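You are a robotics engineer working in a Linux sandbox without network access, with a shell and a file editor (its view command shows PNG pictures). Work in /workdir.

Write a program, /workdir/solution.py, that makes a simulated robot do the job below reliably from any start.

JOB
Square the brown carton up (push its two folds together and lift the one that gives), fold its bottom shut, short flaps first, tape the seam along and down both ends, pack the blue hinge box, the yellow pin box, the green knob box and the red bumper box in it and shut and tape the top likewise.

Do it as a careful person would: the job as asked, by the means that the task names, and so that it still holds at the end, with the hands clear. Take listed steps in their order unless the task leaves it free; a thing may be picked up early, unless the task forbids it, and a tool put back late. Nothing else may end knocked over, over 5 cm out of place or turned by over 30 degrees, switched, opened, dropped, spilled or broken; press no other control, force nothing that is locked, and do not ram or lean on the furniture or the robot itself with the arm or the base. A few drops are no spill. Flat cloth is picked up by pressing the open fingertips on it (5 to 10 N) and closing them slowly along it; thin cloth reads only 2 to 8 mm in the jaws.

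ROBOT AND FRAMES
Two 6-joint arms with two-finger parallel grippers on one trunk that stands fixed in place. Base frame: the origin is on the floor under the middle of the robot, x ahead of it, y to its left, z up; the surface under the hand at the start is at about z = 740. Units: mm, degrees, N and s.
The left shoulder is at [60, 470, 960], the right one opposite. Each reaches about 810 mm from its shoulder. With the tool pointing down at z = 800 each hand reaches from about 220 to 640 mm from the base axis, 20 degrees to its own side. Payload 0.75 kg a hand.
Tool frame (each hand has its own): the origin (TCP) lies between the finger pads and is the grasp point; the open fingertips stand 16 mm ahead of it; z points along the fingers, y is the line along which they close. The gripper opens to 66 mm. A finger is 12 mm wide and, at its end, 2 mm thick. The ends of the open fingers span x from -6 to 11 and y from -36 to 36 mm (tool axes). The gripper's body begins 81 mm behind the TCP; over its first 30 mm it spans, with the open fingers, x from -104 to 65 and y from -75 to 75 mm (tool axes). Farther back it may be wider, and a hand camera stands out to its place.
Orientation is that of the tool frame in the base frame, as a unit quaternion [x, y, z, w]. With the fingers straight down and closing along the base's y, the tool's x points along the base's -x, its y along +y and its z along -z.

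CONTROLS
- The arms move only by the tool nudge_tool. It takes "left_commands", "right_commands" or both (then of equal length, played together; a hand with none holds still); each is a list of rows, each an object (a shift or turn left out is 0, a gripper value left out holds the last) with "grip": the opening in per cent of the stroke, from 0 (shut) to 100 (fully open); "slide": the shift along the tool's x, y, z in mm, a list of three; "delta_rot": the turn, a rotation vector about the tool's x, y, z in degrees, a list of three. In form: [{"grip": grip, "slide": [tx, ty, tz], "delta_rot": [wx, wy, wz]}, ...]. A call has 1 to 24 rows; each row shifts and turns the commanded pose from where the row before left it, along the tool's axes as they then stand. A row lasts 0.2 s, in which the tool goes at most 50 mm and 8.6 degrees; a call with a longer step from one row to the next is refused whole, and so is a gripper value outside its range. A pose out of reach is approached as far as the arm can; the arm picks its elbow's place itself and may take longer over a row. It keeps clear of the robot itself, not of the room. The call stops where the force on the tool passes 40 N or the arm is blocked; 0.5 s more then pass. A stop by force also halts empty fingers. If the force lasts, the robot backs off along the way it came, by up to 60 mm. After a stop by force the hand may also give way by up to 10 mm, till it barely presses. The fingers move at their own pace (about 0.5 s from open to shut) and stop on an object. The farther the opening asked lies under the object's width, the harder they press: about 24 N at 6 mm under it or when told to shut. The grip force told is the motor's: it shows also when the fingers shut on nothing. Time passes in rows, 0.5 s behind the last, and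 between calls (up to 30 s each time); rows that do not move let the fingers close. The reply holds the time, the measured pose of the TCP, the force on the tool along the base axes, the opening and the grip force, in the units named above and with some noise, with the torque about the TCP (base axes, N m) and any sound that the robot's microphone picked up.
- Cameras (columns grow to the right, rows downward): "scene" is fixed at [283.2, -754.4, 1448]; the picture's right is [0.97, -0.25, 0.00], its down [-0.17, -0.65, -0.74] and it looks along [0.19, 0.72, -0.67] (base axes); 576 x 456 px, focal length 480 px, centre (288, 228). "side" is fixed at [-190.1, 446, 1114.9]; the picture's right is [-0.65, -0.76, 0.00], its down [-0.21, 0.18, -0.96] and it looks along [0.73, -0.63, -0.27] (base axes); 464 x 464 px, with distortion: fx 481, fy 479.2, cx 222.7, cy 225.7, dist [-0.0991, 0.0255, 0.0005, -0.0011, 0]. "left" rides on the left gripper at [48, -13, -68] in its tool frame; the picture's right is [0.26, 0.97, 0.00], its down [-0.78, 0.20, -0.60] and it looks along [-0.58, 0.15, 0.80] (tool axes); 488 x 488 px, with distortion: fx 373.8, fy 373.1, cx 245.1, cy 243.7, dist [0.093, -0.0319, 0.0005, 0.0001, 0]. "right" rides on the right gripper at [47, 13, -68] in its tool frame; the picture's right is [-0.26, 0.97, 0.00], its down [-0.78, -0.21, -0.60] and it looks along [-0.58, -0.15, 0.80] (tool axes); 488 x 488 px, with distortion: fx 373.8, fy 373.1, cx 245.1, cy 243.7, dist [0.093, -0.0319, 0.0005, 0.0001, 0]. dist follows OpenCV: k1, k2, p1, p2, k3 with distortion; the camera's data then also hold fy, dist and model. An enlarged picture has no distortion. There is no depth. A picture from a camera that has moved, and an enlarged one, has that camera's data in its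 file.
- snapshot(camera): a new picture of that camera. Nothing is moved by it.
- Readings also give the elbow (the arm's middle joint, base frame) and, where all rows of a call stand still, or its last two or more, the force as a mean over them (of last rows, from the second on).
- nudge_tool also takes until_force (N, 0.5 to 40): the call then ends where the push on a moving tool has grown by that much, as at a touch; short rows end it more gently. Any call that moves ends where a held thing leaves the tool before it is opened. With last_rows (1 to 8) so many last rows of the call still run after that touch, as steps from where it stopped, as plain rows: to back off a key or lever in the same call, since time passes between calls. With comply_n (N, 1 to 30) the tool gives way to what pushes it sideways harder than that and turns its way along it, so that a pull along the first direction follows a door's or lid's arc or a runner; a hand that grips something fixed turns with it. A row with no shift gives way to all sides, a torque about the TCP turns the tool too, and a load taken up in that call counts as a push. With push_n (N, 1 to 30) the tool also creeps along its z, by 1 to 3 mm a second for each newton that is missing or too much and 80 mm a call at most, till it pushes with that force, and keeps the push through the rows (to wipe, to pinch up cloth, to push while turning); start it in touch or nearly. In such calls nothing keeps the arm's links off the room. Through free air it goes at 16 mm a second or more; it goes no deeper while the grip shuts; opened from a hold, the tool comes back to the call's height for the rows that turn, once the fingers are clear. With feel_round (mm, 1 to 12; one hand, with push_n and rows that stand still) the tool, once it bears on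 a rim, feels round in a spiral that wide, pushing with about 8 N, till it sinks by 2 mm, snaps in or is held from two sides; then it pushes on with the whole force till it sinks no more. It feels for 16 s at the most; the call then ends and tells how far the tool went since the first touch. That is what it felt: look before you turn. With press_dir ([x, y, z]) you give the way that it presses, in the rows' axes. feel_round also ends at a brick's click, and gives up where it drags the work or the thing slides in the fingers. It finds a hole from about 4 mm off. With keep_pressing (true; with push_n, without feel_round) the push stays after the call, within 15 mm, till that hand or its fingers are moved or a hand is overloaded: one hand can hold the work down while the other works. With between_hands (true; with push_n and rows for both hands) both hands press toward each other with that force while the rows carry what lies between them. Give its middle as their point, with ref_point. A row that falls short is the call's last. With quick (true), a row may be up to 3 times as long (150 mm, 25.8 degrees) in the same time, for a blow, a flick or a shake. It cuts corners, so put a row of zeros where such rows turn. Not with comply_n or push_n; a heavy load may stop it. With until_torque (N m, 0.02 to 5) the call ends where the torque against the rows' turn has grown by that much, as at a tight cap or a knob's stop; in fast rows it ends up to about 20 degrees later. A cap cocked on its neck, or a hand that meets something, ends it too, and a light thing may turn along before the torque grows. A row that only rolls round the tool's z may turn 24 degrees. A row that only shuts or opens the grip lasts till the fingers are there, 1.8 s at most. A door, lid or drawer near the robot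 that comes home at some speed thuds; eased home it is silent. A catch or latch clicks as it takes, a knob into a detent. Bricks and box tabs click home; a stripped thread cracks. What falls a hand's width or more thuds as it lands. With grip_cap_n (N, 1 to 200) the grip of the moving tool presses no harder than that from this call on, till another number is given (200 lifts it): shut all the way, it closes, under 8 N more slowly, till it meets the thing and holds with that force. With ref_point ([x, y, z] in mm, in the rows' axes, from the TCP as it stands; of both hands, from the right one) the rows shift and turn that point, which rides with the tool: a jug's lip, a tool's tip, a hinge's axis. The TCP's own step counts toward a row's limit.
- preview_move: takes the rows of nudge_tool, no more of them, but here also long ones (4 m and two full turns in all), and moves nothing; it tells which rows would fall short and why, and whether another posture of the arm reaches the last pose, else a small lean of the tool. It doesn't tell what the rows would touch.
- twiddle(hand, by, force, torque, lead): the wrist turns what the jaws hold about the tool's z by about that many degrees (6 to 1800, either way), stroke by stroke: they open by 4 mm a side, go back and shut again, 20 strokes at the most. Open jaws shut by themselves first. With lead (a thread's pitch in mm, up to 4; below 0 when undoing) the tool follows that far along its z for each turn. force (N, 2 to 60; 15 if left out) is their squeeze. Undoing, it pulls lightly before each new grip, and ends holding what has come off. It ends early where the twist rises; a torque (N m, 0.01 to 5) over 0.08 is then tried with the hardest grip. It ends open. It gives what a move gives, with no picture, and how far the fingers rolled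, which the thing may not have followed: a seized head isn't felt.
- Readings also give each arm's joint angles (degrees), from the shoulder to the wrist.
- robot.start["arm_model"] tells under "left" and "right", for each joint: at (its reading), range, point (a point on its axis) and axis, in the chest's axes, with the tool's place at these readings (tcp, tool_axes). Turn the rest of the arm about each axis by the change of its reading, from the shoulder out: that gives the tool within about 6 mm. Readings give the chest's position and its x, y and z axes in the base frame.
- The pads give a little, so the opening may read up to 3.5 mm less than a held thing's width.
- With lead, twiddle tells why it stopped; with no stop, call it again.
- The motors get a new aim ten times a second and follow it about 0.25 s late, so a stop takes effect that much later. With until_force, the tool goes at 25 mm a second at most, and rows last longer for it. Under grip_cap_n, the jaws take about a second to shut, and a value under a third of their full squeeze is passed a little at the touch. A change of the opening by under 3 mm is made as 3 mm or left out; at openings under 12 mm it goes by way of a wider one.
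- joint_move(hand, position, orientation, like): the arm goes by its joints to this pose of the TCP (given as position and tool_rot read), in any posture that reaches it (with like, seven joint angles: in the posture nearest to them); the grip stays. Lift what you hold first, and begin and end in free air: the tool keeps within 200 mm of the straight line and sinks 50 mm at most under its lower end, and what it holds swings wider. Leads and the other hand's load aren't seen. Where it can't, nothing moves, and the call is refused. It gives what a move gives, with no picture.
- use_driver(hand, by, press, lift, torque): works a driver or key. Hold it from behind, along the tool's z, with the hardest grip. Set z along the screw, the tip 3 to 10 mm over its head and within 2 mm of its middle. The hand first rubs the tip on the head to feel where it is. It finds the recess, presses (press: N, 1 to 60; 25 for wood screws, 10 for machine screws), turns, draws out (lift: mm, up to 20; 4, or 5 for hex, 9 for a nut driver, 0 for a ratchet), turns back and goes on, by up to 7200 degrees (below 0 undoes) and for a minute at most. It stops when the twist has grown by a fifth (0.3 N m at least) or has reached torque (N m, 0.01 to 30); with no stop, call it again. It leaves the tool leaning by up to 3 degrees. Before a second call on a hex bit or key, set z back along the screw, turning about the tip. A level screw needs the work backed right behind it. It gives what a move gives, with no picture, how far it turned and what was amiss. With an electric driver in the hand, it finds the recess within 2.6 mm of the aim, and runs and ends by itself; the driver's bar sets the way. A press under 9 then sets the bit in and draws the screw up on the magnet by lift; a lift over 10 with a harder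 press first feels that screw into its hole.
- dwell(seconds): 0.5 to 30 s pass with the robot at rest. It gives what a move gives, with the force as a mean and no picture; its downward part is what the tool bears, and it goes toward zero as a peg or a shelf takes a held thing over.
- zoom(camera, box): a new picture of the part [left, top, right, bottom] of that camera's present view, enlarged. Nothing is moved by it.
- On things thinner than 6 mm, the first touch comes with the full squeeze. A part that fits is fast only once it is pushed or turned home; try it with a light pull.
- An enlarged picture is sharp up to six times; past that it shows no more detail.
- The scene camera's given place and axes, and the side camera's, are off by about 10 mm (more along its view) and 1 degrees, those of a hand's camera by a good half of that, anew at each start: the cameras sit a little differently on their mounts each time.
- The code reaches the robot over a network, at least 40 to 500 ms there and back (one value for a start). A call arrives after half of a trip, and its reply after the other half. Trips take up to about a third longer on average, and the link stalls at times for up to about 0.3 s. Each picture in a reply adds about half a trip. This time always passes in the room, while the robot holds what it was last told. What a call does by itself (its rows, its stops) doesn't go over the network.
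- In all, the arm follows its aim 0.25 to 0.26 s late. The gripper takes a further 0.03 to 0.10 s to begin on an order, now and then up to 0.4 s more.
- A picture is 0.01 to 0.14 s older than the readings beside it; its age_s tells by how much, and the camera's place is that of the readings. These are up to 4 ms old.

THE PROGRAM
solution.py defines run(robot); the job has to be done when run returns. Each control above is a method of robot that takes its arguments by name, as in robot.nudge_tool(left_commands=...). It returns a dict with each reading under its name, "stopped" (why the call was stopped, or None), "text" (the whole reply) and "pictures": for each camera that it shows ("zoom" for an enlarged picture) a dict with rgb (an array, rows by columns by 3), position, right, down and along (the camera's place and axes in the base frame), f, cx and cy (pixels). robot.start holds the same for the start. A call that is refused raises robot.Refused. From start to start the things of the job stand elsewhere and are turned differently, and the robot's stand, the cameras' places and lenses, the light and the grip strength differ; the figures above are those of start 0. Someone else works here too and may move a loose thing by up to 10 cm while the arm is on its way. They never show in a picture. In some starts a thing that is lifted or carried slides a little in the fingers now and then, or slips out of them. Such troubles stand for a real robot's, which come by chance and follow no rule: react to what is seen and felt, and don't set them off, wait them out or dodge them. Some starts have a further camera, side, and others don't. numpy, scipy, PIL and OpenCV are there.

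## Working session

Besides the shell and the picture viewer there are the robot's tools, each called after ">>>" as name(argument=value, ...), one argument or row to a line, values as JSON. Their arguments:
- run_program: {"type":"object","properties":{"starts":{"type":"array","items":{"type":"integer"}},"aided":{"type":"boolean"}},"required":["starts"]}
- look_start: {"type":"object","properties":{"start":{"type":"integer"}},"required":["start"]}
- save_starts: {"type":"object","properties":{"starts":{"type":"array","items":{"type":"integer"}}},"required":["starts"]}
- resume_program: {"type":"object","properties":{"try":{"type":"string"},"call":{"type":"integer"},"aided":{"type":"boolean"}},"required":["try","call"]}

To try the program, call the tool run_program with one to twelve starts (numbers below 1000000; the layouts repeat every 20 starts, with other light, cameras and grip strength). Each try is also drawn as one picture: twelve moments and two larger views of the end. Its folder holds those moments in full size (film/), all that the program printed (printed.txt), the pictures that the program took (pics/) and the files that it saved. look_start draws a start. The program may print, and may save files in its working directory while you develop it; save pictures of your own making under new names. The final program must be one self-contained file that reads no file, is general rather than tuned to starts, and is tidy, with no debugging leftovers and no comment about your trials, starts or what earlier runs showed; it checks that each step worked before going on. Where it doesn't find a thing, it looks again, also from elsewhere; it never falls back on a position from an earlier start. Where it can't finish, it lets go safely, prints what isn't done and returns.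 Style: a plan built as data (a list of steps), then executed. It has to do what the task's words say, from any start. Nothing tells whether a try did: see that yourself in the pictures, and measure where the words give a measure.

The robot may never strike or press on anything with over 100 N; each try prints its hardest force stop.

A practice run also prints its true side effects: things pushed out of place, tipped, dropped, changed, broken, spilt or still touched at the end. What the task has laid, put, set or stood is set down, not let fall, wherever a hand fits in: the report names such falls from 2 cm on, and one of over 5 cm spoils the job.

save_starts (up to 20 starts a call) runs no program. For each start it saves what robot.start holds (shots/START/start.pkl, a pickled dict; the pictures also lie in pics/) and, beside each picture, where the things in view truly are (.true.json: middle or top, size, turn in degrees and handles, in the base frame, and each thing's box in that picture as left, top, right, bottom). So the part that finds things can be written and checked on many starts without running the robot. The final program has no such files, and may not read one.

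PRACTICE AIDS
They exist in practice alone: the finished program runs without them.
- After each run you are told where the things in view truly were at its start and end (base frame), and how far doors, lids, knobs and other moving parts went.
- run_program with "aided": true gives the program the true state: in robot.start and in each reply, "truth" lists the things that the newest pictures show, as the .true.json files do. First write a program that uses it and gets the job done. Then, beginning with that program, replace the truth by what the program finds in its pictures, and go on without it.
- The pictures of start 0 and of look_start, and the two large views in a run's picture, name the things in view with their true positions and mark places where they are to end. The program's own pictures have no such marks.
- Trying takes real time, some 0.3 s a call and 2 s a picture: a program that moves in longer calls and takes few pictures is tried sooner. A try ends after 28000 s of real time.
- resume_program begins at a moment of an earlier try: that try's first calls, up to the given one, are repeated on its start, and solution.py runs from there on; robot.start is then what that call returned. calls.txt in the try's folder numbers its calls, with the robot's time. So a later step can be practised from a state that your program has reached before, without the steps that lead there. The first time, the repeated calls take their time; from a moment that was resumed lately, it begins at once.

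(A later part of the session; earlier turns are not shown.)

```bash
cd /workdir && cat src/60_tape.py src/65_pack.py src/90_plan.py
```

```text
# ---------------------------------------------------------------- taping

TAIL = 45.0   # how far the tape goes down each end
CLIMB, PLUMB, DESCENT = -12.0, 10.0, 60.0   # the gun's lean on the first end, on the seam and on the last end


def gun_over(carton, x, up, lean):
    """The gun's pose with its roller over the seam's line, so far above the shut end."""
    R = ry(lean) @ np.column_stack([-Z, -X, Y])
    return carton @ Pose(vec(x, 0, Carton.LID + up) - R @ Gun.ROLLER, R)


def gun_ways(job, lying):
    """The tool's poses that raise the lying gun on its head, and those that carry it to the carton."""
    grasp, ways = job.hold.inv() if job.hold else Gun.GRASP, []
    over = gun_over(job.carton.pose, -175, -52, CLIMB)(grasp.p)
    for swing in (100, 70, 40, -100, -70):
        rising = []
        for angle in (0, 10, 20, 30, 40, 48, 55, 62, 70):
            pose = lying.turned(lying.R[:, 1] * angle, lying(vec(153, 0, -Gun.HEIGHT)))
            pose = pose + (lying(grasp.p) - pose(grasp.p)) * (1, 1, 0)
            rising.append(pose.turned(Z * swing * angle / 70, pose(grasp.p)) @ grasp)
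        first, last = lying.yaw + swing, job.carton.pose.yaw + 90 - 360 * (swing < 0)
        carried = [Pose(rising[-1].p + 60 * Z + share * (over - rising[-1].p - 60 * Z),
                        axes(rz(first + (last - first) * (0.1 + 0.9 * share)) @ X, x=-Z) @ grasp.R)
                   for share in np.linspace(0, 1, 7)]
        ways.append((job.rig.arms["right"].room(rising + carried), rising, carried))
    return max(ways, key=lambda way: way[0])[1:]


def take_gun(job):
    rig, gun = job.rig, job.gun
    take(job, "right", gun, lambda: (Gun.GRASP, sum(gun_ways(job, gun.pose), [])), 50, 200)
    gun.rest()
    job.hold = Gun.GRASP.inv()
    job.gun_home = job.gun_home or gun.pose
    rising, carried = gun_ways(job, gun.pose)
    rig.wait()
    see_roller(job)
    rig.load["right"] = (2.0, np.zeros(3))
    rig.move("right", *rising[1:], step=12, swing=4)
    see_roller(job)
    rig.load["right"] = (Gun.WEIGHT, job.hold(Gun.BALANCE))
    rig.held["right"] = [np.c_[job.hold(Gun.BALLS[:, :3]), Gun.BALLS[:, 3]]]
    rig.move("right", *carried, step=20, swing=6)
    see_roller(job)


def roll(job, x, up, lean, along=0.0, press=0.0):
    """The tool's pose that has the roller at a place, pushing along the seam and down.

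    The gun twists between the soft pads, so the hand turns past it by as much.
    """
    pose = job.carton.pose
    gun, force = gun_over(pose, x, up, lean), pose.R @ vec(along, 0, -press)
    tool = gun @ job.hold.inv()
    job.rig.point["right"] = job.hold(Gun.ROLLER)
    torque = np.cross(gun(Gun.ROLLER) - tool.p, force) + np.cross(gun(Gun.BALANCE) - tool.p, Gun.WEIGHT * Z)
    return tool.turned(gun.R[:, 2] * (torque @ gun.R[:, 2]) / 120, tool.p).pushing(force)


def pin(pose, up=0.0, force=0.0, along=0.0):
    """The left hand's shut fingers on the far flap, out of the gun's way."""
    tool = fingertip(vec(80, -66, Carton.LID + up), down(rz(-55) @ -X, 30), Z)
    return (pose @ tool).pushing(pose.R @ vec(along, 0, -force))


def unrolling(rig):
    """Whether tape was heard to come off the roll, without tearing."""
    sounds = rig.heard()
    return "rip" in sounds and "snap" not in sounds


def tape_first_end(job):
    """Roll up the right end wall."""
    rig, carton, wall = job.rig, job.carton, -Carton.END - Gun.ROLLER_RADIUS
    holding = rig.aimed("left").pushing(-24 * Z)
    for force in (5.5, 7.5, 9):
        rig.move("right", roll(job, wall - 15, -TAIL, CLIMB), step=8)
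        rig.settle(["right"], 1.5)
        rig.heard()
        rig.move_both({"right": [roll(job, wall, -TAIL, CLIMB), roll(job, wall, -TAIL, CLIMB, force)],
                       "left": [holding, holding.pushing(holding.force - 3 * carton.pose.R[:, 0])]}, step=3)
        rig.move("right", roll(job, wall, 10 - TAIL, CLIMB, force), step=5)
        x, _, up = see_roller(job)
        taken = "rip" in rig.heard()
        if taken:
            rig.move("right", roll(job, wall, 8 - TAIL - up, CLIMB, force), step=6)
            rig.heard()
            note(job, "wall top", "right")
        carton.pose = carton.pose @ Pose(max(0, x - wall) * X)   # it may slide under the push
        if taken:
            break
        rig.move_both({"right": [roll(job, wall - 15, 10 - TAIL, CLIMB)], "left": [holding]}, step=8)
    else:
        raise Failed("the tape does not take on the first end")
    way = ((-138, 4, CLIMB), (-139, 25, CLIMB), (-130, 35, 0), (-112, 30, PLUMB))
    rig.move_both({"right": [roll(job, *place) for place in way], "left": [holding] * 4}, step=8)


def roll_along(job, x):
    job.rig.move("right", roll(job, x, Gun.ROLLER_RADIUS, PLUMB, 0.5, 9), step=8)
    return norm((see_roller(job) - (x, 0, Gun.ROLLER_RADIUS)) / (20, 25, 9)) < 1


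def tape_seam(job):
    """Roll along the seam; once the tape holds the flaps, the left hand makes way."""
    rig, pose = job.rig, job.carton.pose
    for x in (-112, -102):
        rig.move("right", roll(job, x, 30, PLUMB), step=8)
        see_roller(job)
        rig.move("right", roll(job, x, 24, PLUMB))
        rig.settle(["right"], 1.5)
        rig.move("right", roll(job, x, Gun.ROLLER_RADIUS, PLUMB), step=4)
        if roll_along(job, x + 2):
            break
        rig.move("right", roll(job, -139, 10, PLUMB), roll(job, -139, 30, PLUMB), step=8)
    if not (roll_along(job, -45) and unrolling(rig)):
        raise Failed("the tape does not take on the seam")
    holding, job.flaps_held = rig.aimed("left"), False
    rig.move("left", holding.pushing(0 * Z), holding + 25 * Z, step=8)
    note(job, "left off", "left")
    rig.grip("left", 0)
    rig.travel("left", pin(pose, 30), pin(pose))
    rig.move("left", pin(pose, 5), pin(pose), pin(pose, force=14), step=6)
    if not all(roll_along(job, x) and unrolling(rig) for x in (30, 112)):
        raise Failed("the roller leaves the seam")
    note(job, "rolled", "left")


def tape_last_end(job):
    """Roll down the left end wall and tilt the blade into the tape."""
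    rig, carton, pose = job.rig, job.carton, job.carton.pose
    rig.move("right", *[roll(job, *place) for place in ((114, 14, PLUMB), (124, 28, 15), (150, 24, 35))], step=10, swing=5)
    aim = -16
    for _ in range(3):
        rig.move("right", roll(job, 158, aim, DESCENT), step=10, swing=5)
        up = see_roller(job)[2]
        if up < -4:
            break
        aim -= up + 10
    rig.move_both({"right": [roll(job, 130, aim, DESCENT), roll(job, 130, aim, DESCENT, -5.5)],
                   "left": [pin(pose, force=18), pin(pose, force=22, along=3)]}, step=4)
    for _ in range(3):
        x, _, up = see_roller(job)
        if x < Carton.END:
            raise Failed("the roller has missed the last end")
        if up < 4 - TAIL:
            break
        aim -= up + TAIL
        rig.move("right", roll(job, 130, aim, DESCENT, -5.5), step=6)
    if not unrolling(rig):
        raise Failed("the tape does not take on the last end")
    carton.pose = pose @ Pose((x - Carton.END - Gun.ROLLER_RADIUS) * X)
    for x, lean in ((138, 32), (138, 24), (134, 20)):
        rig.move("right", roll(job, x, -TAIL, lean, -4), step=6, swing=3)
        note(job, "cut", "right")
        if "snap" in rig.heard():
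            break
    else:
        raise Failed("the blade does not cut the tape")
    rig.move_both({"right": [roll(job, 146, -TAIL, 30), roll(job, 180, 8 - TAIL, 25), roll(job, 180, 40, 10)],
                   "left": [pin(pose, force=12)] * 3}, step=15)
    rig.move("left", pin(pose), pin(pose, 40), step=10)
    carton.taped = True
    rig.park("left")


def lift_gun_off(job):
    """If the gun is at the carton, take it back over the top to the right end."""
    gun = job.carton.pose.inv() @ job.rig.aimed("right") @ job.hold
    (x, y, up), lean = gun(Gun.ROLLER) - Carton.LID * Z, atan2(-gun.R[0, 0], -gun.R[2, 0])
    if abs(x) > 195 or abs(y) > 50:
        return
    way = [(-175, max(up, -TAIL), CLIMB)] if x < -130 else [(x, 50, lean), (min(x, 100), 50, 0), (-175, 50, CLIMB)]
    if x > 130 and up < 30:
        way[:1] = [(180, up + 8, lean), (180, 40, 10)]
    job.rig.move("right", *[roll(job, *place) for place in way], step=25)


def put_gun_back(job):
    """Go back along the way that the gun came, from wherever on it the hand is."""
    rig = job.rig
    lift_gun_off(job)
    fit_hold(job, rig.look("right"))
    rising, carried = gun_ways(job, job.gun_home)
    way = [*rising, rising[-1] + 15 * Z, *carried]
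    here = np.argmin([norm(rig.aimed("right").gap(pose)) for pose in way])
    rig.point["right"] = np.zeros(3)
    if here >= len(rising):
        rig.move("right", *way[here:len(rising) - 1:-1], step=25, swing=6)
        rig.move("right", rising[-1], step=10)
    rig.load["right"], rig.held["right"] = (2.0, np.zeros(3)), []
    rig.move("right", *rising[here::-1], step=12, swing=4)
    rig.load["right"] = (0.0, np.zeros(3))
    rig.move("right", rising[0])
    note(job, "down", "right")
    rig.grip("right", 50)
    job.hold, job.gun.pose, rig.blocks[Gun.name] = None, job.gun_home, job.gun
    rig.move("right", rising[0].back(90), step=15)


def check_gun(job):
    shift, twist = see(job, job.gun).gap(job.gun_home)
    note(job, f"gun back {shift:.0f} mm {twist:.0f} deg")
    if shift > 35 or twist > 20:
        take_gun(job)
        put_gun_back(job)
        raise Failed("the tape gun did not lie where it was")


def tape_shows(picture, carton, points):
    """Whether most of these points of the seam's line are redder than the card on both sides."""
    middle, *sides = [picture.redness(carton.pose(points + y * Y)) for y in (0, 40, -40)]
    return (middle > np.max(sides, 0) + 0.08).mean() > 0.7


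def check_tape(job):
    """Look at both ends; the tape has to show along the seam and down each of them."""
    carton = job.carton
    for hand in ("right", "left"):
        end = SIDE[hand] * (Carton.END - 0.7)
        seam = np.linspace((0, 0, Carton.LID), (0.9 * end, 0, Carton.LID), 8)
        tail = np.linspace((end, 0, Carton.LID - 12), (end, 0, Carton.LID - 32), 5)
        eyes = []
        for _ in range(3):
            picture = look_at(job.rig, hand, carton.pose(np.vstack([seam[::2], tail])), eyes, distance=380)
            if picture and recognise(picture, carton) and all(tape_shows(picture, carton, p) for p in (seam, tail)):
                break
        else:
            raise Failed(f"the tape does not show at the {hand} end")
    job.rig.park("left")


# ---------------------------------------------------------------- packing

RELAYS = [vec(x, y, 0) for y in (-48, -62, -34) for x in (222, 210)]   # beside the carton's left end


def box_grasp(box, camera, lean):
    return fingertip((box.size[2] - 17) * Z, ry(lean) @ -Z, camera * X)


def box_way(job, hand, box, heading, lift, way, grasps):
    """The handiest grasp on a box, and the tool's poses that lift the box and take it along this way."""
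    if box.pose.R[:, 0] @ heading < 0:
        box.pose = box.pose @ Pose(R=rz(180))
    ways = [(grasp, [pose @ grasp for pose in (box.pose, box.pose + lift * Z, *way)]) for grasp in grasps]
    return max(ways, key=lambda way: min(20, job.rig.arms[hand].room(way[1])))


def way_to_relay(job, box):
    """To the spot that both hands reach best."""
    there, but, ways = copy(box), (box.name, "table"), []
    for relay in RELAYS:
        there.pose = spot = Pose(at_level(job.carton.pose(relay), TABLE - 1), job.carton.pose.R)
        grasp, way = box_way(job, "left", box, Y, 65, [spot + 75 * Z, spot + 20 * Z, spot],
                             [box_grasp(box, 1, lean) for lean in (15, 25, 35)])
        ease = min(job.rig.ease("left", way[::-1], but), job.rig.ease("right", way_into_carton(job, there)[1], but))
        ways.append((min(ease, 15), grasp, way))
    return max(ways, key=lambda way: way[0])[1:]


def way_into_carton(job, box):
    (x, y), carton = box.seat, job.carton.pose
    tilt = 14 * np.sign(y)   # so that the hand clears the long flaps
    way = [carton @ Pose((x, y * share, Carton.FLOOR - 1.5 + up + box.breadth / 2 * abs(sin(tilt * share))), rx(tilt * share))
           for up, share in ((208, 0), (123, 0), (65, 0), (47, 1), (0, 1))]
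    return box_way(job, "right", box, carton.R[:, 0], 215, way, [box_grasp(box, -1, -11 * np.sign(x))])


def move_box(job, hand, box, find_way, paces):
    """Grip a box and take it along its way; if the hand is held up, it puts the box back. Returns the way."""
    rig = job.rig
    grasp, way = take(job, hand, box, lambda: find_way(job, box), min(66, box.breadth + 18), 14)
    way[0] = box.pose @ grasp
    try:
        for reached, (pose, step) in enumerate(zip(way[1:], paces)):
            rig.move(hand, pose, step=step, swing=4 + step / 12)
            if rig.width(hand) < box.breadth - 8:
                raise Failed(f"the {box.name} has slipped out")
            if step > paces[min(reached + 1, len(paces) - 1)]:
                rig.settle([hand], 1.5)
        note(job, "set down")
    except Failed:
        if rig.width(hand) > box.breadth - 8:
            rig.move(hand, *way[reached::-1], step=15, swing=5)
        raise
    finally:
        box.pose, rig.blocks[box.name] = rig.pose(hand) @ grasp.inv(), box
        box.rest()
        rig.grip(hand, box.breadth + 8, grip_cap_n=200)
    return way


def packed(job, box):
    """Whether the box, if it was last had over the carton, shows in it from above."""
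    rig, pose = job.rig, job.carton.pose
    if (np.abs(pose.inv()(box.pose.p)[:2]) > (Carton.END + 40, Carton.FLANK + 40)).any():
        return False
    rig.blocks.pop(box.name, None)
    inside = pose(list(product(range(-112, 113, 5), range(-77, 78, 5), [Carton.FLOOR + box.size[2]])))
    for x in (-62, -35):
        rig.travel("right", pose @ fingertip(vec(x, 0, Carton.RIM + 40), ry(11) @ -Z, -X))
        rig.wait()
        area = 25 * Picture(rig.look("right")).painted(inside, box.tint).sum()
        note(job, f"out {area / box.size[0] / box.size[1]:.2f}")
        if area > box.size[0] * box.size[1] / 4:
            return True
    return False


def pack_box(job, name):
    """The right hand packs a box; the left one first brings it nearer if need be."""
    rig, box = job.rig, job.boxes[name]
    if packed(job, box):
        return
    if rig.arms["right"].room(way_into_carton(job, box)[1]) < 8:
        way = move_box(job, "left", box, way_to_relay, (25, 25, 25, 6))
        rig.move("left", way[-1] + 80 * Z, step=25)
        rig.park("left")
    way = move_box(job, "right", box, way_into_carton, (35, 35, 35, 10, 10, 10))
    rig.move("right", *way[:1:-1], step=15, swing=5)
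    if not packed(job, box):
        raise Failed(f"the {name} does not show in the carton")


# ---------------------------------------------------------------- the plan

class Job:
    """What the steps know and hand on."""

    def __init__(self, robot):
        self.rig = Rig(robot)
        self.carton = Carton(placed(0, 0, TABLE + 6.5, 90, -90), Carton.FLAT)
        self.gun = Gun(Pose((TABLE + Gun.HEIGHT) * Z))
        self.gun_home = None   # where the gun lay
        self.hold = None       # the gun's pose in the right tool's frame, while it is held
        self.wedged = False       # the right hand, between the short flaps
        self.flaps_held = False   # by the left hand, till the tape holds them
        self.boxes = {name: Box(name, *facts) for name, *facts in BOXES}
        self.rig.blocks.update(FURNITURE)


def get_ready(job):
    rig = job.rig
    for hand in HANDS:
        rig.jump(hand, rig.PARKED[hand])
    views = survey(rig)
    pairs = match_views(views)
    fit_joint_zeros(rig, views, pairs)
    spots = matched_spots(views, pairs)
    lift = (TABLE - table_height(spots)) * Z
    rig.shift(lift)
    note(job, f"lift {lift[2]:.1f}")
    rig.blocks["board"] = standing_board(spots + lift)
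    things = [job.carton, job.gun, *job.boxes.values()]
    find(job, things)
    rig.blocks.update({thing.name: thing for thing in things})


def look_at_carton(job):
    see(job, job.carton)


def shut_and_tape(end, place):
    return [[("bring the carton into place", drag, place),
             (f"hold the {end}'s short flaps flat", wedge_short_flaps),
             (f"fold the {end}'s far flap", fold_far_flap),
             (f"fold the {end}'s near flap", fold_near_flap)],
            [(f"hold the {end} shut", hold_flaps),
             ("take the tape gun", take_gun),
             (f"tape the {end}'s first end", tape_first_end),
             (f"tape the {end}'s seam", tape_seam),
             (f"tape the {end}'s last end", tape_last_end),
             ("put the tape gun back", put_gun_back),
             (f"check the {end}'s tape", check_tape)],
            [("see that the tape gun lies where it did", check_gun)]]


FLAT_PLACE = placed(381, -245, TABLE + 6.5, 90, -90)
PACKING_PLACE = placed(398, -203, TABLE + Carton.LID, 130)
ATTEMPTS = 4

# Stages of steps (what, function, arguments); when a step fails, its stage is begun again.
PLAN = [
    [("set the arms and find the things", get_ready)],
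    [("square the carton up", square_up, FLAT_PLACE)],
    [("stand it bottom up", stand_up, placed(385, -170, TABLE + Carton.RIM, 90))],
    [("fold the bottom's short flaps", fold_short_flaps)],
    *shut_and_tape("bottom", placed(385, -185, TABLE + Carton.RIM, 129)),
    [("lay the carton on its side", tip_over, placed(440, -230, TABLE + Carton.FLANK, 105, -90))],
    [("stand it on its bottom", raise_up, placed(394, -203, TABLE + Carton.LID, 130))],
    [("bring the carton into place", drag, PACKING_PLACE)],
    *[[(f"pack the {name}", pack_box, name)] for name, *_ in BOXES],
    [("look at the packed carton", look_at_carton), ("fold the top's short flaps", fold_short_flaps)],
    *shut_and_tape("top", PACKING_PLACE),
]


def let_go(job):
    """Put the gun back and draw the hands away; the left one stays if the flaps need it."""
    rig = job.rig
    if job.hold and rig.width("right") > Gun.breadth - 8:
        with suppress(Failed):
            put_gun_back(job)
    elif job.hold:
        job.hold, job.gun.pose, rig.blocks[Gun.name] = None, rig.pose("right") @ job.hold, job.gun
        job.gun.rest()
        rig.load["right"], rig.held["right"], rig.point["right"] = (0.0, np.zeros(3)), [], np.zeros(3)
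    free = [hand for hand, busy in (("left", job.flaps_held), ("right", job.hold)) if not (busy or rig.parked(hand))]
    with suppress(Failed):
        rig.move_both({hand: [rig.aimed(hand).pushing(0 * Z)] for hand in free or ["right"]}, step=3)
    for hand in free:
        with suppress(Failed):
            if hand == "right" and job.wedged:
                pull_wedge(job)
            rig.grip(hand, max(40, rig.width(hand)), grip_cap_n=200)
            rig.back_off(hand)
            rig.park(hand)
    if not job.flaps_held:
        job.carton.spring_back()


def attempt(job, stage, again):
    """Go through a stage's steps; True if they all worked."""
    what = "look at the carton"
    try:
        if again and Carton.name in job.rig.blocks:
            look_at_carton(job)
        for what, step, *arguments in stage:
            step(job, *arguments)
    except (Failed, job.rig.robot.Refused) as why:
        print(f"Could not {what}: {why}.")
        let_go(job)
        return False
    return True


def run(robot):
    job = Job(robot)
    for number, stage in enumerate(PLAN):
        if not any(attempt(job, stage, again) for again in range(ATTEMPTS)):
            job.flaps_held = False
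            let_go(job)
            print("Not done:", "; ".join(what for stage in PLAN[number:] for what, *_ in stage))
            return
    print("Done: the carton is packed and taped at both ends.")
```

```bash
cd /workdir && cat dev/aid.py | head -150; grep -n "text:" runs/092_start16/notes.txt | cut -c1-400 | head; grep -n "Could not\|^--" runs/092_start16/notes.txt | head -30
```

```text
# ---- development overlay
import os, pickle, time, sys, warnings
warnings.filterwarnings('ignore', 'Optimal')
np.set_printoptions(precision=1, suppress=True, linewidth=200)
DRY = 'dry' in globals()
class Counting:
    def __init__(s, robot, n=0):
        s._r = robot; s.n = n; s.start = robot.start; s.Refused = robot.Refused; s.truth = robot.start.get('truth'); s.peak = 0
    def __getattr__(s, name):
        f = getattr(s._r, name)
        def g(**kw):
            s.n += 1; r = f(**kw)
            if r.get('truth'): s.truth = r['truth']
            s.peak = max([s.peak] + [norm(r[h + '_wrist_force']) for h in HANDS if h + '_wrist_force' in r])
            if r.get('stopped'): say(f'   #{s.n} STOPPED: {r["stopped"]}', True)
            for k in r:
                if 'sound' in k or 'heard' in k: say(f'   #{s.n} {k} {r[k]}')
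            odd = [l for l in r.get('text', '').splitlines() if not l.startswith(('clock', 'left_', 'right_', 'left joints', 'right joints', 'chest', 'heard', 'truth', 'stops so far')) and name in ('nudge_tool', 'joint_move')]
            if odd and not r.get('stopped'): say(f'   #{s.n} text: {str(odd)[:300]}')
            return r
        return g
def say(s, loud=False):
    s = s.replace(', ', ',')
    if DRY: return
    with open('notes.txt', 'a') as f: f.write(s + '\n')
    if loud: print(s)
class _P(pickle.Pickler):
    def persistent_id(s, o):
        if isinstance(o, type) and globals().get(o.__name__) is o and o.__name__ != 'Rotation': return 'c:' + o.__name__
        if isinstance(o, Counting): return 'robot'
        if isinstance(o, np.ndarray) and o.dtype == np.uint8 and o.ndim == 3: return b'png' + cv2.imencode('.png', o)[1].tobytes()
def dump(name, job, obj):
    if DRY: return
    with open(name, 'wb') as f: pickle.dump(job.rig.robot.n, f); _P(f, 4).dump(obj)
def undump(path, robot=None):
    with open(path, 'rb') as f:
        n = pickle.load(f); c = Counting(robot, n) if robot else None
        class U(pickle.Unpickler):
            def persistent_load(s, i):
                if isinstance(i, bytes): return cv2.imdecode(np.frombuffer(i[3:], np.uint8), 1)
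                return c if i == 'robot' else globals()[i[2:]]
        return U(f).load()
def short_names(truth): return {t['name'].replace('brown carton ', '').replace('brown ', ''): t for t in truth or []}
def things(job): return short_names(job.rig.robot.truth)
def true_carton(T, guess):
    th = 90.
    for n in ('left wall', 'right wall'):
        if n in T: th = T[n]['now']
    if 'back wall' in T: th = 180 - T['back wall']['now']
    d = vec(-cos(th), sin(th), 0); n = vec(sin(th), cos(th), 0)
    W = {'front': -85 * d - Y * 1.75, 'back': 85 * d + Y * 1.75, 'left': 120 * X + 1.75 * n, 'right': -120 * X - 1.75 * n}
    A = []; B = []
    for k, w in W.items():
        t = T.get('carton' if k == 'front' else k + ' wall')
        if t: A.append(w); B.append(t['centre'])
        for e, s in (('top', 1), ('bottom', -1)):
            t = T.get(f'{k} {e} flap')
            if t: A.append(w + Z * s * (50.6 if k in ('front', 'back') else 47)); B.append(t['pivot'])
    if len(A) < 3: return None
    A = np.array(A); B = np.array(B); R = Rotation.align_vectors(B - B.mean(0), A - A.mean(0))[0].as_matrix()
    K = Pose(B.mean(0) - R @ A.mean(0), R)
    top = guess is not None and np.mean(guess.lower) > 45
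    names = ('left', 'back', 'right', 'front') if top else ('left', 'front', 'right', 'back')
    upper = [T.get(f"{k} {'top' if top else 'bottom'} flap", {}).get('now', guess.upper[i] if guess else 0) for i, k in enumerate(names)]
    return Carton(K if top else K @ Pose(R=rx(180)), th - 90 if top else 90 - th, upper, 90. if top else 0.)
def level(P):
    if abs(P.R[2, 2]) > .7: return placed(*P.p, P.yaw)
    return placed(*P.p, P.yaw, -90)
def true_hold(job, T, twisted=False):
    t = T.get('red tape gun')
    if t is None: return None
    P = job.rig.pose('right').inv(); c = P(t['centre']); d = c - P(t['handles'][0])
    w = -unit(np.cross(d, Y)); u = turn(-w * atan2(17, 93.4)) @ unit(d); H = Pose(c, np.column_stack([u, np.cross(w, u), w]))
    v = H.R[:, 1]
    return H if twisted else H.turned(np.degrees(np.cross(v, np.sign(v[1]) * Y)), np.zeros(3))
def true_flat(t): return placed(*t['centre'][:2], t['foot_top_z'][0], t['yaw'])
def force(rig, h):
    arm = rig.arms[h]; q = arm.read_joints(rig.reply); aim = arm.joints(rig.sent[h], rig.aim[h])
    if aim is None: return np.zeros(3)
    J = np.column_stack([arm.give(q + arm.zero, e) for e in np.eye(3)]); d = aim - q - arm.sag(q + arm.zero) - arm.FRICTION * rig.trend[h]
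    w = 1 / (arm.FRICTION + 0.1); return np.linalg.lstsq(J * w[:, None], d * w, rcond=None)[0]
def ints(v): return str(np.round(v).astype(int).tolist())
def record(job, kind, view, **more):
    dump(f'see_{job.rig.robot.n:03d}_{kind}.pk', job, dict(job=job, view=view, truth=job.rig.robot.truth, **more))
def note(job, text, *cams):
    rig = job.rig
    if DRY: return
    T = things(job); s = f'#{rig.robot.n} {text}'
    for h in HANDS:
        if norm(rig.joints(h) - rig.PARKED[h]) > 9 and norm(rig.pose(h).p - job.carton.pose.p) < 450: s += f" {h[0].upper()}e{ints(rig.pose(h).p - rig.aimed(h).p)} f{ints(force(rig, h))} w{rig.width(h):.0f}"
    c = true_carton(T, job.carton)
    if c:
        s += f" | d{ints(job.carton.pose.R.T @ (c.pose.p - job.carton.pose.p))} r{ints(turn_of(job.carton.pose.R.T @ c.pose.R))} k{c.skew:.0f} u{ints(c.upper)}"
    if c and text.startswith('tips'):
        s += ''.join(f" {h[0]}{ints(c.pose.inv()(rig.pose(h)([vec(3, k * (rig.width(h) / 2 + 1), 16) for k in (1, -1)])))}" for h in HANDS if not rig.parked(h)) + f' low{corners(c.solids())[:, 2].min() - TABLE:.0f}'
    if job.hold is not None and true_hold(job, T) and c:
        H = true_hold(job, T, True); g = true_hold(job, T).inv(); G = rig.pose('right') @ H; u = c.pose.R.T @ G.R[:, 0]
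        s += f" | roller{ints(c.pose.inv()(G(Gun.ROLLER)) - Carton.LID * Z)} lean{atan2(-u[0], -u[2]):.0f}"
    for n, b in job.boxes.items():
        if n not in rig.blocks and n in T and c and text.startswith(('set down', 'out')): s += f" {n[0]}{ints(c.pose.inv()(T[n]['centre']))}t{T[n]['tilt']}"
    say(s)
    if PICTURES:
        for h in cams: record(job, 'note' + h[0], rig.look(h), text=text)
def show_state(job):
    T = things(job); c = true_carton(T, job.carton)
    return f"{ints(c.pose.p)} yaw{c.pose.yaw:.0f} k{c.skew:.0f} u{ints(c.upper)}" if c else ''
REAL = {k: globals().get(k) for k in ('recognise', 'fit_hold', 'fit_joint_zeros', 'standing_board')}
JOB = []
def true_pose(job, thing):
    T = things(job)
    if thing.name == 'carton':
        c = true_carton(T, thing); return c and c.pose
    t = T.get('red tape gun' if thing.name == 'tape gun' else thing.name)
    return t and true_flat(t) + 29 * Z * (thing.name == 'tape gun')
def recognise(picture, thing, around=None, to_beat=0.):
    job = JOB[0]
    if DRY:
        if around is not None: thing.pose = level(true_pose(job, thing) or placed(470, -560, 769, 5))
        return 0 if to_beat else 0.5
    record(job, thing.name.split()[0], picture.view, thing=thing, around=around); before = thing.pose; t = time.time()
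    ok = REAL['recognise'](picture, thing, around, to_beat); P = true_pose(job, thing)
    if not ok and around is not None: return ok
    s = f'#{job.rig.robot.n} saw {thing.name.split()[0]} q{ok:.2f} at{ints(thing.pose.p)} {thing.pose.yaw:.0f}'
    if around is None: s += f' moved{ints((thing.pose.p - before.p)[:2])} {wrap(thing.pose.yaw - before.yaw):.0f}'
    if P: s += f' err{ints(thing.pose.p - P.p)} {wrap(thing.pose.yaw - P.yaw, 180):.1f}'
    if P and thing.name == 'carton': c = true_carton(things(job), thing); s += f' k{thing.skew:.0f}/{c.skew:.0f} u{ints(thing.upper)}/{ints(c.upper)}'
    say(s); return ok
def fit_hold(job, view):
    if DRY: return job.hold
    record(job, 'hold', view)
    H = REAL['fit_hold'](job, view); g = job.hold.inv()
    note(job, f"hold{ints(g.p)} phi{atan2(-g.R[2, 2], g.R[0, 2]):.0f} " + (f"tw{np.degrees(np.arcsin(H.inv().R[0, 1])):.0f} roller{ints((job.carton.pose.inv() @ job.rig.pose('right') @ H)(Gun.ROLLER) - Carton.LID * Z)}" if H else 'LOST')); return H
def fit_joint_zeros(rig, views, pairs):
    if DRY: return {'a': 999}
    dump('survey.pk', JOB[0], dict(job=JOB[0], views=views, pairs=pairs)); REAL['fit_joint_zeros'](rig, views, pairs); n = len(pairs)
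    say(f"   calibrated {n} {rig.arms['left'].zero} {rig.arms['right'].zero}"); return n
def standing_board(spots):
    if DRY: return Thing(Pose((615, -230, 740), ry(18)), cuboid((0, -240, -5), (120, 240, 285)))
    b = REAL['standing_board'](spots); c = corners(b.solids()) if b.parts else np.zeros((1, 3)); say(f'   board {ints(c.min(0))} {ints(c.max(0))}'); return b
_glance = glance
def glance(job, thing, hand):
    if DRY: return True
    rig = job.rig; look = rig.look; before = thing.pose; seen = []
    rig.look = lambda h: seen.append(look(h)) or seen[0]
    was = copy(thing); ok = _glance(job, thing, hand); del rig.look; P = true_pose(job, thing)
    record(job, 'glance', seen[0], thing=was)
    say(f'#{rig.robot.n} glance {thing.name.split()[0]} {ok} q{Picture(seen[0]).quality(thing):.2f} moved{ints(thing.pose.p - before.p)} {wrap(thing.pose.yaw - before.yaw):.0f}' + (f' err{ints(thing.pose.p - P.p)} {wrap(thing.pose.yaw - P.yaw, 180):.1f}' if P else ''))
    return ok
42:   #169 text: ['right hand out of reach,approached as far as the arm can: row 1 (row 1: joint 6 at its end (1 is at the shoulder); short by 6.0 mm and 1.0 degrees)']
51:   #186 text: ['right hand out of reach,approached as far as the arm can: row 1 (row 1: joint 6 at its end (1 is at the shoulder); short by 3.0 mm and 2.0 degrees)']
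60:   #203 text: ['right hand out of reach,approached as far as the arm can: row 1 (row 1: joint 6 at its end (1 is at the shoulder); short by 5.0 mm and 1.0 degrees)']
69:   #220 text: ['right hand out of reach,approached as far as the arm can: row 1 (row 1: joint 6 at its end (1 is at the shoulder); short by 3.0 mm and 1.0 degrees)']
11:-- 01.ck call 53 102s peak17 [472,-273,747] yaw97 k88 u[0,0,0,0]
23:-- 02.ck call 109 127s peak32 [394,-256,829] yaw90 k1 u[0,0,0,0]
32:-- 03.ck call 133 54s peak19 [387,-167,876] yaw91 k1 u[0,0,0,0]
36:-- 04.ck call 148 33s peak15 [385,-167,876] yaw91 k1 u[76,0,78,0]
40:-- 05.ck call 161 22s peak9 [388,-186,876] yaw128 k2 u[76,0,78,0]
49:-- 05.ck call 179 2s peak3 [388,-186,876] yaw128 k2 u[76,0,78,0]
58:-- 05.ck call 196 2s peak3 [388,-186,876] yaw128 k2 u[76,0,78,0]
67:-- 05.ck call 213 2s peak5 [388,-186,876] yaw128 k2 u[76,0,78,0]
```

```bash
cd /workdir && cat src/40_see.py
```

```text
# ---------------------------------------------------------------- looking

def viewpoints(rig, hand, points, distance, but):
    """Postures from which a hand's camera has a free view of these points, the handiest first."""
    arm, target, postures, costs = rig.arms[hand], points.mean(0), [], []
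    for bearing, slope, roll in product(range(0, 360, 30), (50, 65, 80), range(0, 360, 45)):
        along = -rz(bearing) @ ry(-slope) @ X
        camera = Pose(target - distance * along, axes(along, y=-Z) @ rz(roll) @ rx(-9))
        for room, q in arm.ways([camera @ arm.camera.inv()]):
            if room > 8 and abs(q[4]) > 15:
                postures.append(q)
                costs.append(np.abs(q - rig.joints(hand)) @ (2, 1, 1, 0.5, 0.5, 0.4) + 3 * abs(slope - 65))
    found, solids, other = [], rig.solids(but), rig.balls(OTHER[hand])
    for q, cost, room in zip(postures, costs, rig.clearance(hand, postures) if postures else []):
        if room > 35:
            eye = (arm.tool(q) @ arm.camera).p
            found.append((cost + 1000 * (behind_balls(eye, points, *other) | behind(eye, points, solids)).mean(), q))
    return [q for _, q in sorted(found, key=lambda pair: pair[0])]


def look_at(rig, hand, points, eyes, but=(), distance=280):
    """A picture of these points, taken well away from the `eyes` so far, or None if there is no such place."""
    distance = max(distance, 2.1 * np.linalg.norm(points - points.mean(0), axis=1).max())
    if rig.width(hand) < 60:
        rig.grip(hand, 66)
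    for q in viewpoints(rig, hand, points, distance, but):
        eye = (rig.arms[hand].tool(q) @ rig.arms[hand].camera).p
        if all(norm(eye - other) > distance / 3 for other in eyes):
            eyes.append(eye)
            rig.go(hand, q)
            rig.wait()
            return Picture(rig.look(hand))
    return None


def recognise(picture, thing, around=None, to_beat=0.0):
    """Update a thing from a picture; it is sought near where it was, or widely around a spot.

    Returns how well it fits there, or 0 if it is not seen.
    """
    if around is None:
        found = picture.locate(thing, 114, range(-30, 31, 5))
    else:
        found = picture.locate(thing.moved(np.r_[(around - thing.pose.p)[:2], 0, 0, 0, 0]), 240, thing.turns)
    quality = picture.quality(found)
    if quality < max(thing.plain, to_beat):
        return 0.0
    vars(thing).update(vars(found))
    thing.rest()
    return quality


def find(job, things, hands=HANDS):
    """Look over the table, part by part and from new sides each round, till all these things are seen."""
    rig, seen = job.rig, dict.fromkeys(things, 0.0)
    parts = [(hand, vec(450, y, TABLE), []) for hand, y in (("left", 130), ("right", -220), ("right", -560))]
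    for _ in range(3):
        for hand, spot, eyes in parts:
            doubtful = [thing for thing in things if seen[thing] < 1.25 * thing.plain]
            picture = doubtful and hand in hands and look_at(rig, hand, spot + CORNERS * (160, 160, 0), eyes)
            if picture:
                for thing in doubtful:
                    seen[thing] = recognise(picture, thing, spot, seen[thing]) or seen[thing]
                if hand == "left":
                    rig.park(hand)
        if all(seen.values()):
            return
    raise Failed(f"the {min(seen, key=seen.get).name} is nowhere to be seen")


def see(job, thing, hand="right"):
    """Look at a thing till a picture bears out what is known of it; returns its pose."""
    eyes = []
    for attempt in range(5):
        expected = thing.lines()
        picture = look_at(job.rig, hand, corners(thing.solids()), eyes, but=(thing.name,))
        if picture and recognise(picture, thing):
            if np.linalg.norm(thing.lines() - expected, axis=-1).max() < 35:
                return thing.pose
        elif attempt == 2:
            find(job, [thing], [h for h in HANDS if h == hand or job.rig.parked(h)])
            eyes = []
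    raise Failed(f"the {thing.name} is not to be seen as it should be")


def glance(job, thing, hand):
    """Look at a thing from close by, where the hand is; True if it is still about where it was."""
    picture = Picture(job.rig.look(hand))
    starts = [thing.moved(np.r_[shift, 0, 0, 0]) for shift in [0 * X, *CORNERS * (4, 4, 6)]]
    found = picture.polish(max((picture.fit(start) for start in starts), key=picture.quality))
    if picture.quality(found) < thing.plain or max(found.pose.gap(thing.pose)) > 14:
        return False
    thing.pose = placed(*found.pose.p, found.pose.yaw)
    return True


def take(job, hand, thing, choose, opening, squeeze):
    """Grip a thing from above, with a last look on the way down, since it may have been moved meanwhile.

    `choose()` gives the tool's pose on the thing and the poses that are to follow; its last answer is returned.
    """
    rig = job.rig
    for _ in range(5):
        see(job, thing, hand)
        grasp, onward = choose()
        rig.grip(hand, opening, grip_cap_n=200)
        rig.travel(hand, thing.pose @ grasp + 90 * Z, thing.pose @ grasp, *onward)
        rig.move(hand, thing.pose @ grasp + 45 * Z, step=20)
        rig.settle([hand], 1.2)
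        rig.wait()
        if glance(job, thing, hand):
            rig.move(hand, thing.pose @ grasp + 30 * Z, thing.pose @ grasp, step=10)
            note(job, "at the thing")
            if abs(rig.grip(hand, 0, grip_cap_n=squeeze) - thing.breadth) < 5:
                rig.blocks.pop(thing.name, None)
                return grasp, onward
            rig.grip(hand, opening, grip_cap_n=200)
        rig.move(hand, rig.aimed(hand) + 70 * Z, step=20)
    raise Failed(f"the {hand} hand does not get hold of the {thing.name}")


def table_height(spots):
    """The level at which most of the spots on the table lie."""
    levels = spots[(np.abs(spots - (600, -230, TABLE)) < (330, 550, 12)).all(1), 2]
    if len(levels) < 20:
        return TABLE
    near = np.abs(levels - levels[:, None]) < 1.5
    return levels[near[near.sum(1).argmax()]].mean()


def standing_board(spots):
    """The room that the instruction board takes, from the spots that were matched above the table."""
    spots = spots[(spots[:, 2] > TABLE + 70) & (np.abs(spots - (700, -230, 900)) < (400, 600, 250)).all(1)]
    if len(spots) < 30:
        return Thing(Pose())
    for _ in range(5):
        middle, (_, _, R) = spots.mean(0), np.linalg.svd(spots - spots.mean(0), full_matrices=False)
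        off = np.abs((spots - middle) @ R[2])
        spots = spots[off < max(8, 2 * off.mean())]
    R = axes(R[2], x=-Z)
    low, high = np.percentile((spots - middle) @ R, (0.5, 99.5), axis=0)
    return Thing(Pose(middle, R), cuboid(low - (35, 35, 6), high + (130, 35, 6)))


def fit_hold(job, view):
    """How the gun lies in the fingers, or None if it is not seen there; its springy twist is not kept."""
    tool = Pose(R=Gun.GRASP.R)
    view.pose, view.robot = tool @ job.rig.arms["right"].camera, (np.zeros((0, 3)), np.zeros(0))
    picture, was = Picture(view), Handle(tool @ job.hold @ Pose(Gun.GRASP.p))
    random, best = np.random.default_rng(0), was
    for width in (0.2, 0.5, 1, 1, 1.4):
        starts = [was.moved(width * random.normal(size=6) * (7, 0, 3, 0, 9, 0) + (0, 0, 0, -roll * twist, 0, twist))
                  for twist in np.linspace(-14, 14, 9) for roll in (0, 0.8)]
        best = max([best] + [picture.fit(start, (24, 10, 4)) for start in starts], key=picture.quality)
        best = picture.fit(best, (6, 3))
        if picture.quality(best) > 0.225:
            break
    if picture.quality(best) < Handle.plain:
        return None
    roll, pivot, twist = turn_of(best.pose.R)
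    if np.hypot(roll, twist) < 6:
        job.hold = tool.inv() @ Pose(best.pose.p * (1, 0, 1), ry(pivot)) @ Pose(-Gun.GRASP.p)
    return tool.inv() @ best.pose @ Pose(-Gun.GRASP.p)


def see_roller(job):
    """Look at the gun in the hand; returns where its roller is, from the middle of the carton's shut end."""
    gun = fit_hold(job, job.rig.look("right"))
    if gun is None:
        raise Failed("the tape gun has slipped")
    return (job.carton.pose.inv() @ job.rig.pose("right") @ gun)(Gun.ROLLER) - Carton.LID * Z
```

```bash
cd /workdir && sed -n 1,52p runs/092_start16/notes.txt | cut -c1-260; cat runs/092_start16/printed.txt | tail -20 | cut -c1-200; sed -n 150,260p dev/aid.py
```

```text
== 0 set the arms and find the things
   calibrated 2896 [-0.5  0.4 -0.2  0.4 -0.1  4.9] [-0.1  0.4  0.2 -1.1  0.9  6.7]
#42 lift 4.1 | d[-273,-1,-472] r[0,-7,0] k88 u[0,0,0,0]
   board [582,-461,692] [818,12,1028]
#45 saw blue q0.20 at[355,163,749] 111 err[-1,-3,0] 0.1
#45 saw yellow q0.19 at[396,55,748] 110 err[-1,-4,-1] -0.6
#45 saw green q0.17 at[440,196,748] 111 err[0,-3,-1] 0.0
#45 saw red q0.16 at[481,87,748] 113 err[0,-5,-1] 2.3
#49 saw carton q0.19 at[467,-277,746] 96 err[-5,-4,-1] -0.6 k88/88 u[0,0,0,0]/[0,0,0,0]
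#52 saw tape q0.30 at[465,-576,769] 8 err[-5,-8,0] 0.1
-- 01.ck call 53 102s peak17 [472,-273,747] yaw97 k88 u[0,0,0,0]
== 1 square the carton up
#56 saw carton q0.19 at[467,-278,746] 96 moved[-1,-1] -0 err[-5,-4,0] -0.8 k88/88 u[0,0,0,0]/[0,0,0,0]
#64 slid Le[3,0,6] f[1,-5,-8] w0 Re[0,-1,1] f[-2,1,-7] w0 | d[43,-1,62] r[0,3,0] k88 u[0,0,0,0]
#71 saw carton q0.22 at[394,-248,746] 92 moved[13,-3] 2 err[-6,-7,0] -0.4 k88/88 u[0,0,0,0]/[0,0,0,0]
#78 slid Le[1,-2,6] f[-1,1,-9] w0 Re[0,-1,1] f[-1,2,-9] w0 | d[10,-1,4] r[0,1,0] k88 u[0,0,0,0]
#84 saw carton q0.20 at[387,-239,746] 91 moved[6,6] 1 err[-3,-1,0] -0.0 k88/88 u[0,0,0,0]/[0,0,0,0]
#89 touch firm Le[-2,-1,3] f[0,1,-9] w0 Re[-2,-1,2] f[5,2,-14] w65 | d[1,-1,-3] r[0,0,0] k88 u[0,0,0,0]
#90 touch light Le[-2,-1,2] f[0,1,-5] w0 Re[-2,-1,1] f[4,1,-7] w65 | d[1,-1,-3] r[0,0,0] k88 u[0,0,0,0]
#97 opening: nearer 18.3 of 18.6 raised [1.1 0.4] Le[-1,7,-3] f[-1,-7,-1] w0 Re[1,2,2] f[2,8,-4] w66 | d[-2,-49,-6] r[0,0,-1] k53 u[0,0,0,0]
#103 overbent Le[0,3,-1] f[1,-2,-1] w0 Re[0,-2,0] f[4,4,-9] w66 | d[45,-57,-7] r[0,1,0] k-45 u[0,0,0,0]
#108 saw carton q0.18 at[390,-252,828] 90 moved[4,3] -1 err[-4,4,-1] -0.2 k6/1 u[0,0,0,0]/[0,0,0,0]
-- 02.ck call 109 127s peak32 [394,-256,829] yaw90 k1 u[0,0,0,0]
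== 2 stand it bottom up
#117 tips clamped Le[0,1,4] f[0,-6,-1] w65 Re[0,-2,2] f[-1,7,1] w66 | d[2,-1,-5] r[0,0,0] k-0 u[0,0,0,0] l[[122,-59,5],[122,9,5]] r[[-127,-57,5],[-128,10,5]] low0
#119 tips 2 Le[-2,1,-6] f[1,-8,-1] w65 Re[0,-2,2] f[0,7,-1] w66 | d[18,-80,-2] r[18,0,2] k2 u[0,0,0,0] l[[120,-58,5],[123,10,5]] r[[-130,-56,4],[-127,11,4]] low37
#120 tips 3 Le[-3,0,-4] f[0,-4,0] w65 Re[0,-3,0] f[1,8,-1] w66 | d[42,-79,1] r[45,0,2] k2 u[0,0,0,0] l[[120,-56,5],[122,11,5]] r[[-130,-54,4],[-127,13,3]] low4
#122 tips 5 Le[-4,1,-3] f[0,-6,0] w66 Re[0,-2,0] f[1,8,0] w66 | d[84,-79,6] r[90,0,2] k1 u[0,0,0,0] l[[121,-55,4],[122,13,4]] r[[-129,-54,1],[-127,14,1]] low27
#129 saw carton q0.16 at[385,-170,876] 91 moved[0,0] 1 err[-2,-3,0] 0.1 k1/1 u[0,0,0,0]/[0,0,0,0]
#129 saw carton q0.00 at[390,-252,828] 90 moved[0,0] 0 err[3,-85,-48] -0.8 k6/1 u[0,0,0,0]/[0,0,0,0]
#132 saw carton q0.20 at[384,-171,876] 90 moved[-1,-1] -0 err[-3,-4,0] -0.3 k1/1 u[0,0,0,0]/[0,0,0,0]
-- 03.ck call 133 54s peak19 [387,-167,876] yaw91 k1 u[0,0,0,0]
== 3 fold the bottom's short flaps
#141 overbent Le[-1,1,1] f[-1,5,-1] w0 Re[-1,-1,-2] f[-1,-3,0] w0 | d[4,0,0] r[0,0,0] k1 u[130,0,133,0]
#147 saw carton q0.24 at[383,-172,876] 90 moved[-1,-1] 0 err[-2,-5,0] -0.4 k1/1 u[76,0,61,0]/[76,0,78,0]
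-- 04.ck call 148 33s peak15 [385,-167,876] yaw91 k1 u[76,0,78,0]
== 4 bring the carton into place
#153 pinched Re[-1,1,-1] f[1,2,-2] w3 | d[5,-2,0] r[0,0,0] k1 u[76,0,78,0]
#160 saw carton q0.25 at[387,-189,876] 128 moved[2,-4] -1 err[-1,-4,0] -0.3 k2/2 u[77,0,80,0]/[76,0,78,0]
-- 05.ck call 161 22s peak9 [388,-186,876] yaw128 k2 u[76,0,78,0]
== 5 hold the bottom's short flaps flat
   #169 text: ['right hand out of reach,approached as far as the arm can: row 1 (row 1: joint 6 at its end (1 is at the shoulder); short by 6.0 mm and 1.0 degrees)']
FAILED 5 hold the bottom's short flaps flat at #170: the arm cannot follow its way
#170 let go
#170 failed Re[0,0,-2] f[0,0,-6] w36 | d[2,-4,0] r[0,0,0] k2 u[76,0,78,0]
#174 let go done | d[2,-3,0] r[0,0,0] k2 u[76,0,78,0]
#178 saw carton q0.25 at[387,-189,876] 128 moved[0,1] -0 err[-1,-3,0] -0.4 k2/2 u[78,0,78,0]/[76,0,78,0]
== 4 bring the carton into place
-- 05.ck call 179 2s peak3 [388,-186,876] yaw128 k2 u[76,0,78,0]
== 5 hold the bottom's short flaps flat
   #186 text: ['right hand out of reach,approached as far as the arm can: row 1 (row 1: joint 6 at its end (1 is at the shoulder); short by 3.0 mm and 2.0 degrees)']
FAILED 5 hold the bottom's short flaps flat at #187: the arm cannot follow its way
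Could not hold the bottom's short flaps flat: the arm cannot follow its way.
Could not hold the bottom's short flaps flat: the arm cannot follow its way.
Could not hold the bottom's short flaps flat: the arm cannot follow its way.
Could not hold the bottom's short flaps flat: the arm cannot follow its way.
end 221 [388, -186, 876] yaw128 k2 u[76, 0, 78, 0]
    return ok
if DRY: unrolling = lambda rig: True; Picture.painted = lambda s, p, t: np.ones(len(p), bool)
_tape_shows = tape_shows
def tape_shows(picture, carton, points):
    if DRY: return True
    ok = _tape_shows(picture, carton, points); m, *s = [picture.redness(carton.pose(points + y * Y)) for y in (0, 40, -40)]
    say(f'   tape {ok} {ints(100 * (m - np.max(s, 0)))}'); return ok
class Enough(Exception): pass
_run, _let_go, _PLAN = run, let_go, PLAN
def let_go(job):
    say(f'#{job.rig.robot.n} let go'); note(job, 'failed')
    if not DRY: dump(f'f{job.rig.robot.n}.ck', job, (job, NOW[0], 'fail'))
    if DRY or len(FAILS) > MAXFAIL: raise Enough
    _let_go(job); note(job, 'let go done')
NOW = [0]; FAILS = []; MAXFAIL = 3
def run(robot):
    global PLAN, Job
    first, failed = 0, ()
    if RESUME:
        job, first, *failed = undump(f'/workdir/runs/{RESUME}.ck', robot); job.rig.robot.truth = job.rig.reply.get('truth')
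        if DRY: dry.rig = job.rig
    else: job = Job(Counting(robot))
    JOB[:] = [job]
    exec(globals().get('PATCH', ''))
    first = globals().get('FIRST', first); skip = [first]
    def wrapped(i, what, step):
        def f(job, *arguments):
            if i < skip[0]: return
            skip[0] = 0; NOW[0] = i
            if failed: failed.clear(); raise Failed('resumed')
            if i >= LAST: raise Enough
            say(f'== {i} {what}'); t = time.time(); job.rig.robot.peak = 0
            try: step(job, *arguments)
            except (Failed, robot.Refused) as why:
                FAILS.append(i); say(f'FAILED {i} {what} at #{job.rig.robot.n}: {why}')
                if DRY: print('FAILED', i, what, why)
                raise
            if DRY: return dry_tell(job, f'{i} {what}')
            job.rig.wait(); dump(f'{i + 1:02d}.ck', job, (job, i + 1))
            say(f'-- {i + 1:02d}.ck call {job.rig.robot.n} {time.time() - t:.0f}s peak{job.rig.robot.peak:.0f} {show_state(job)}')
        return f
    count = iter(range(999)); PLAN = [[(what, wrapped(next(count), what, step), *a) for what, step, *a in stage] for stage in _PLAN]
    cls = Job
    class Job_:
        def __new__(c, robot): globals()['Job'] = cls; return job
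    Job = Job_
    try: _run(robot)
    except Enough: pass
    print('end', job.rig.robot.n, show_state(job))
if DRY:
    _see_roller = see_roller
    def see_roller(job):
        r = _see_roller(job)
        return vec(135, 0, r[2] - 15) if job.rig.push['right'] @ job.carton.pose.R[:, 0] < -3 else r
```

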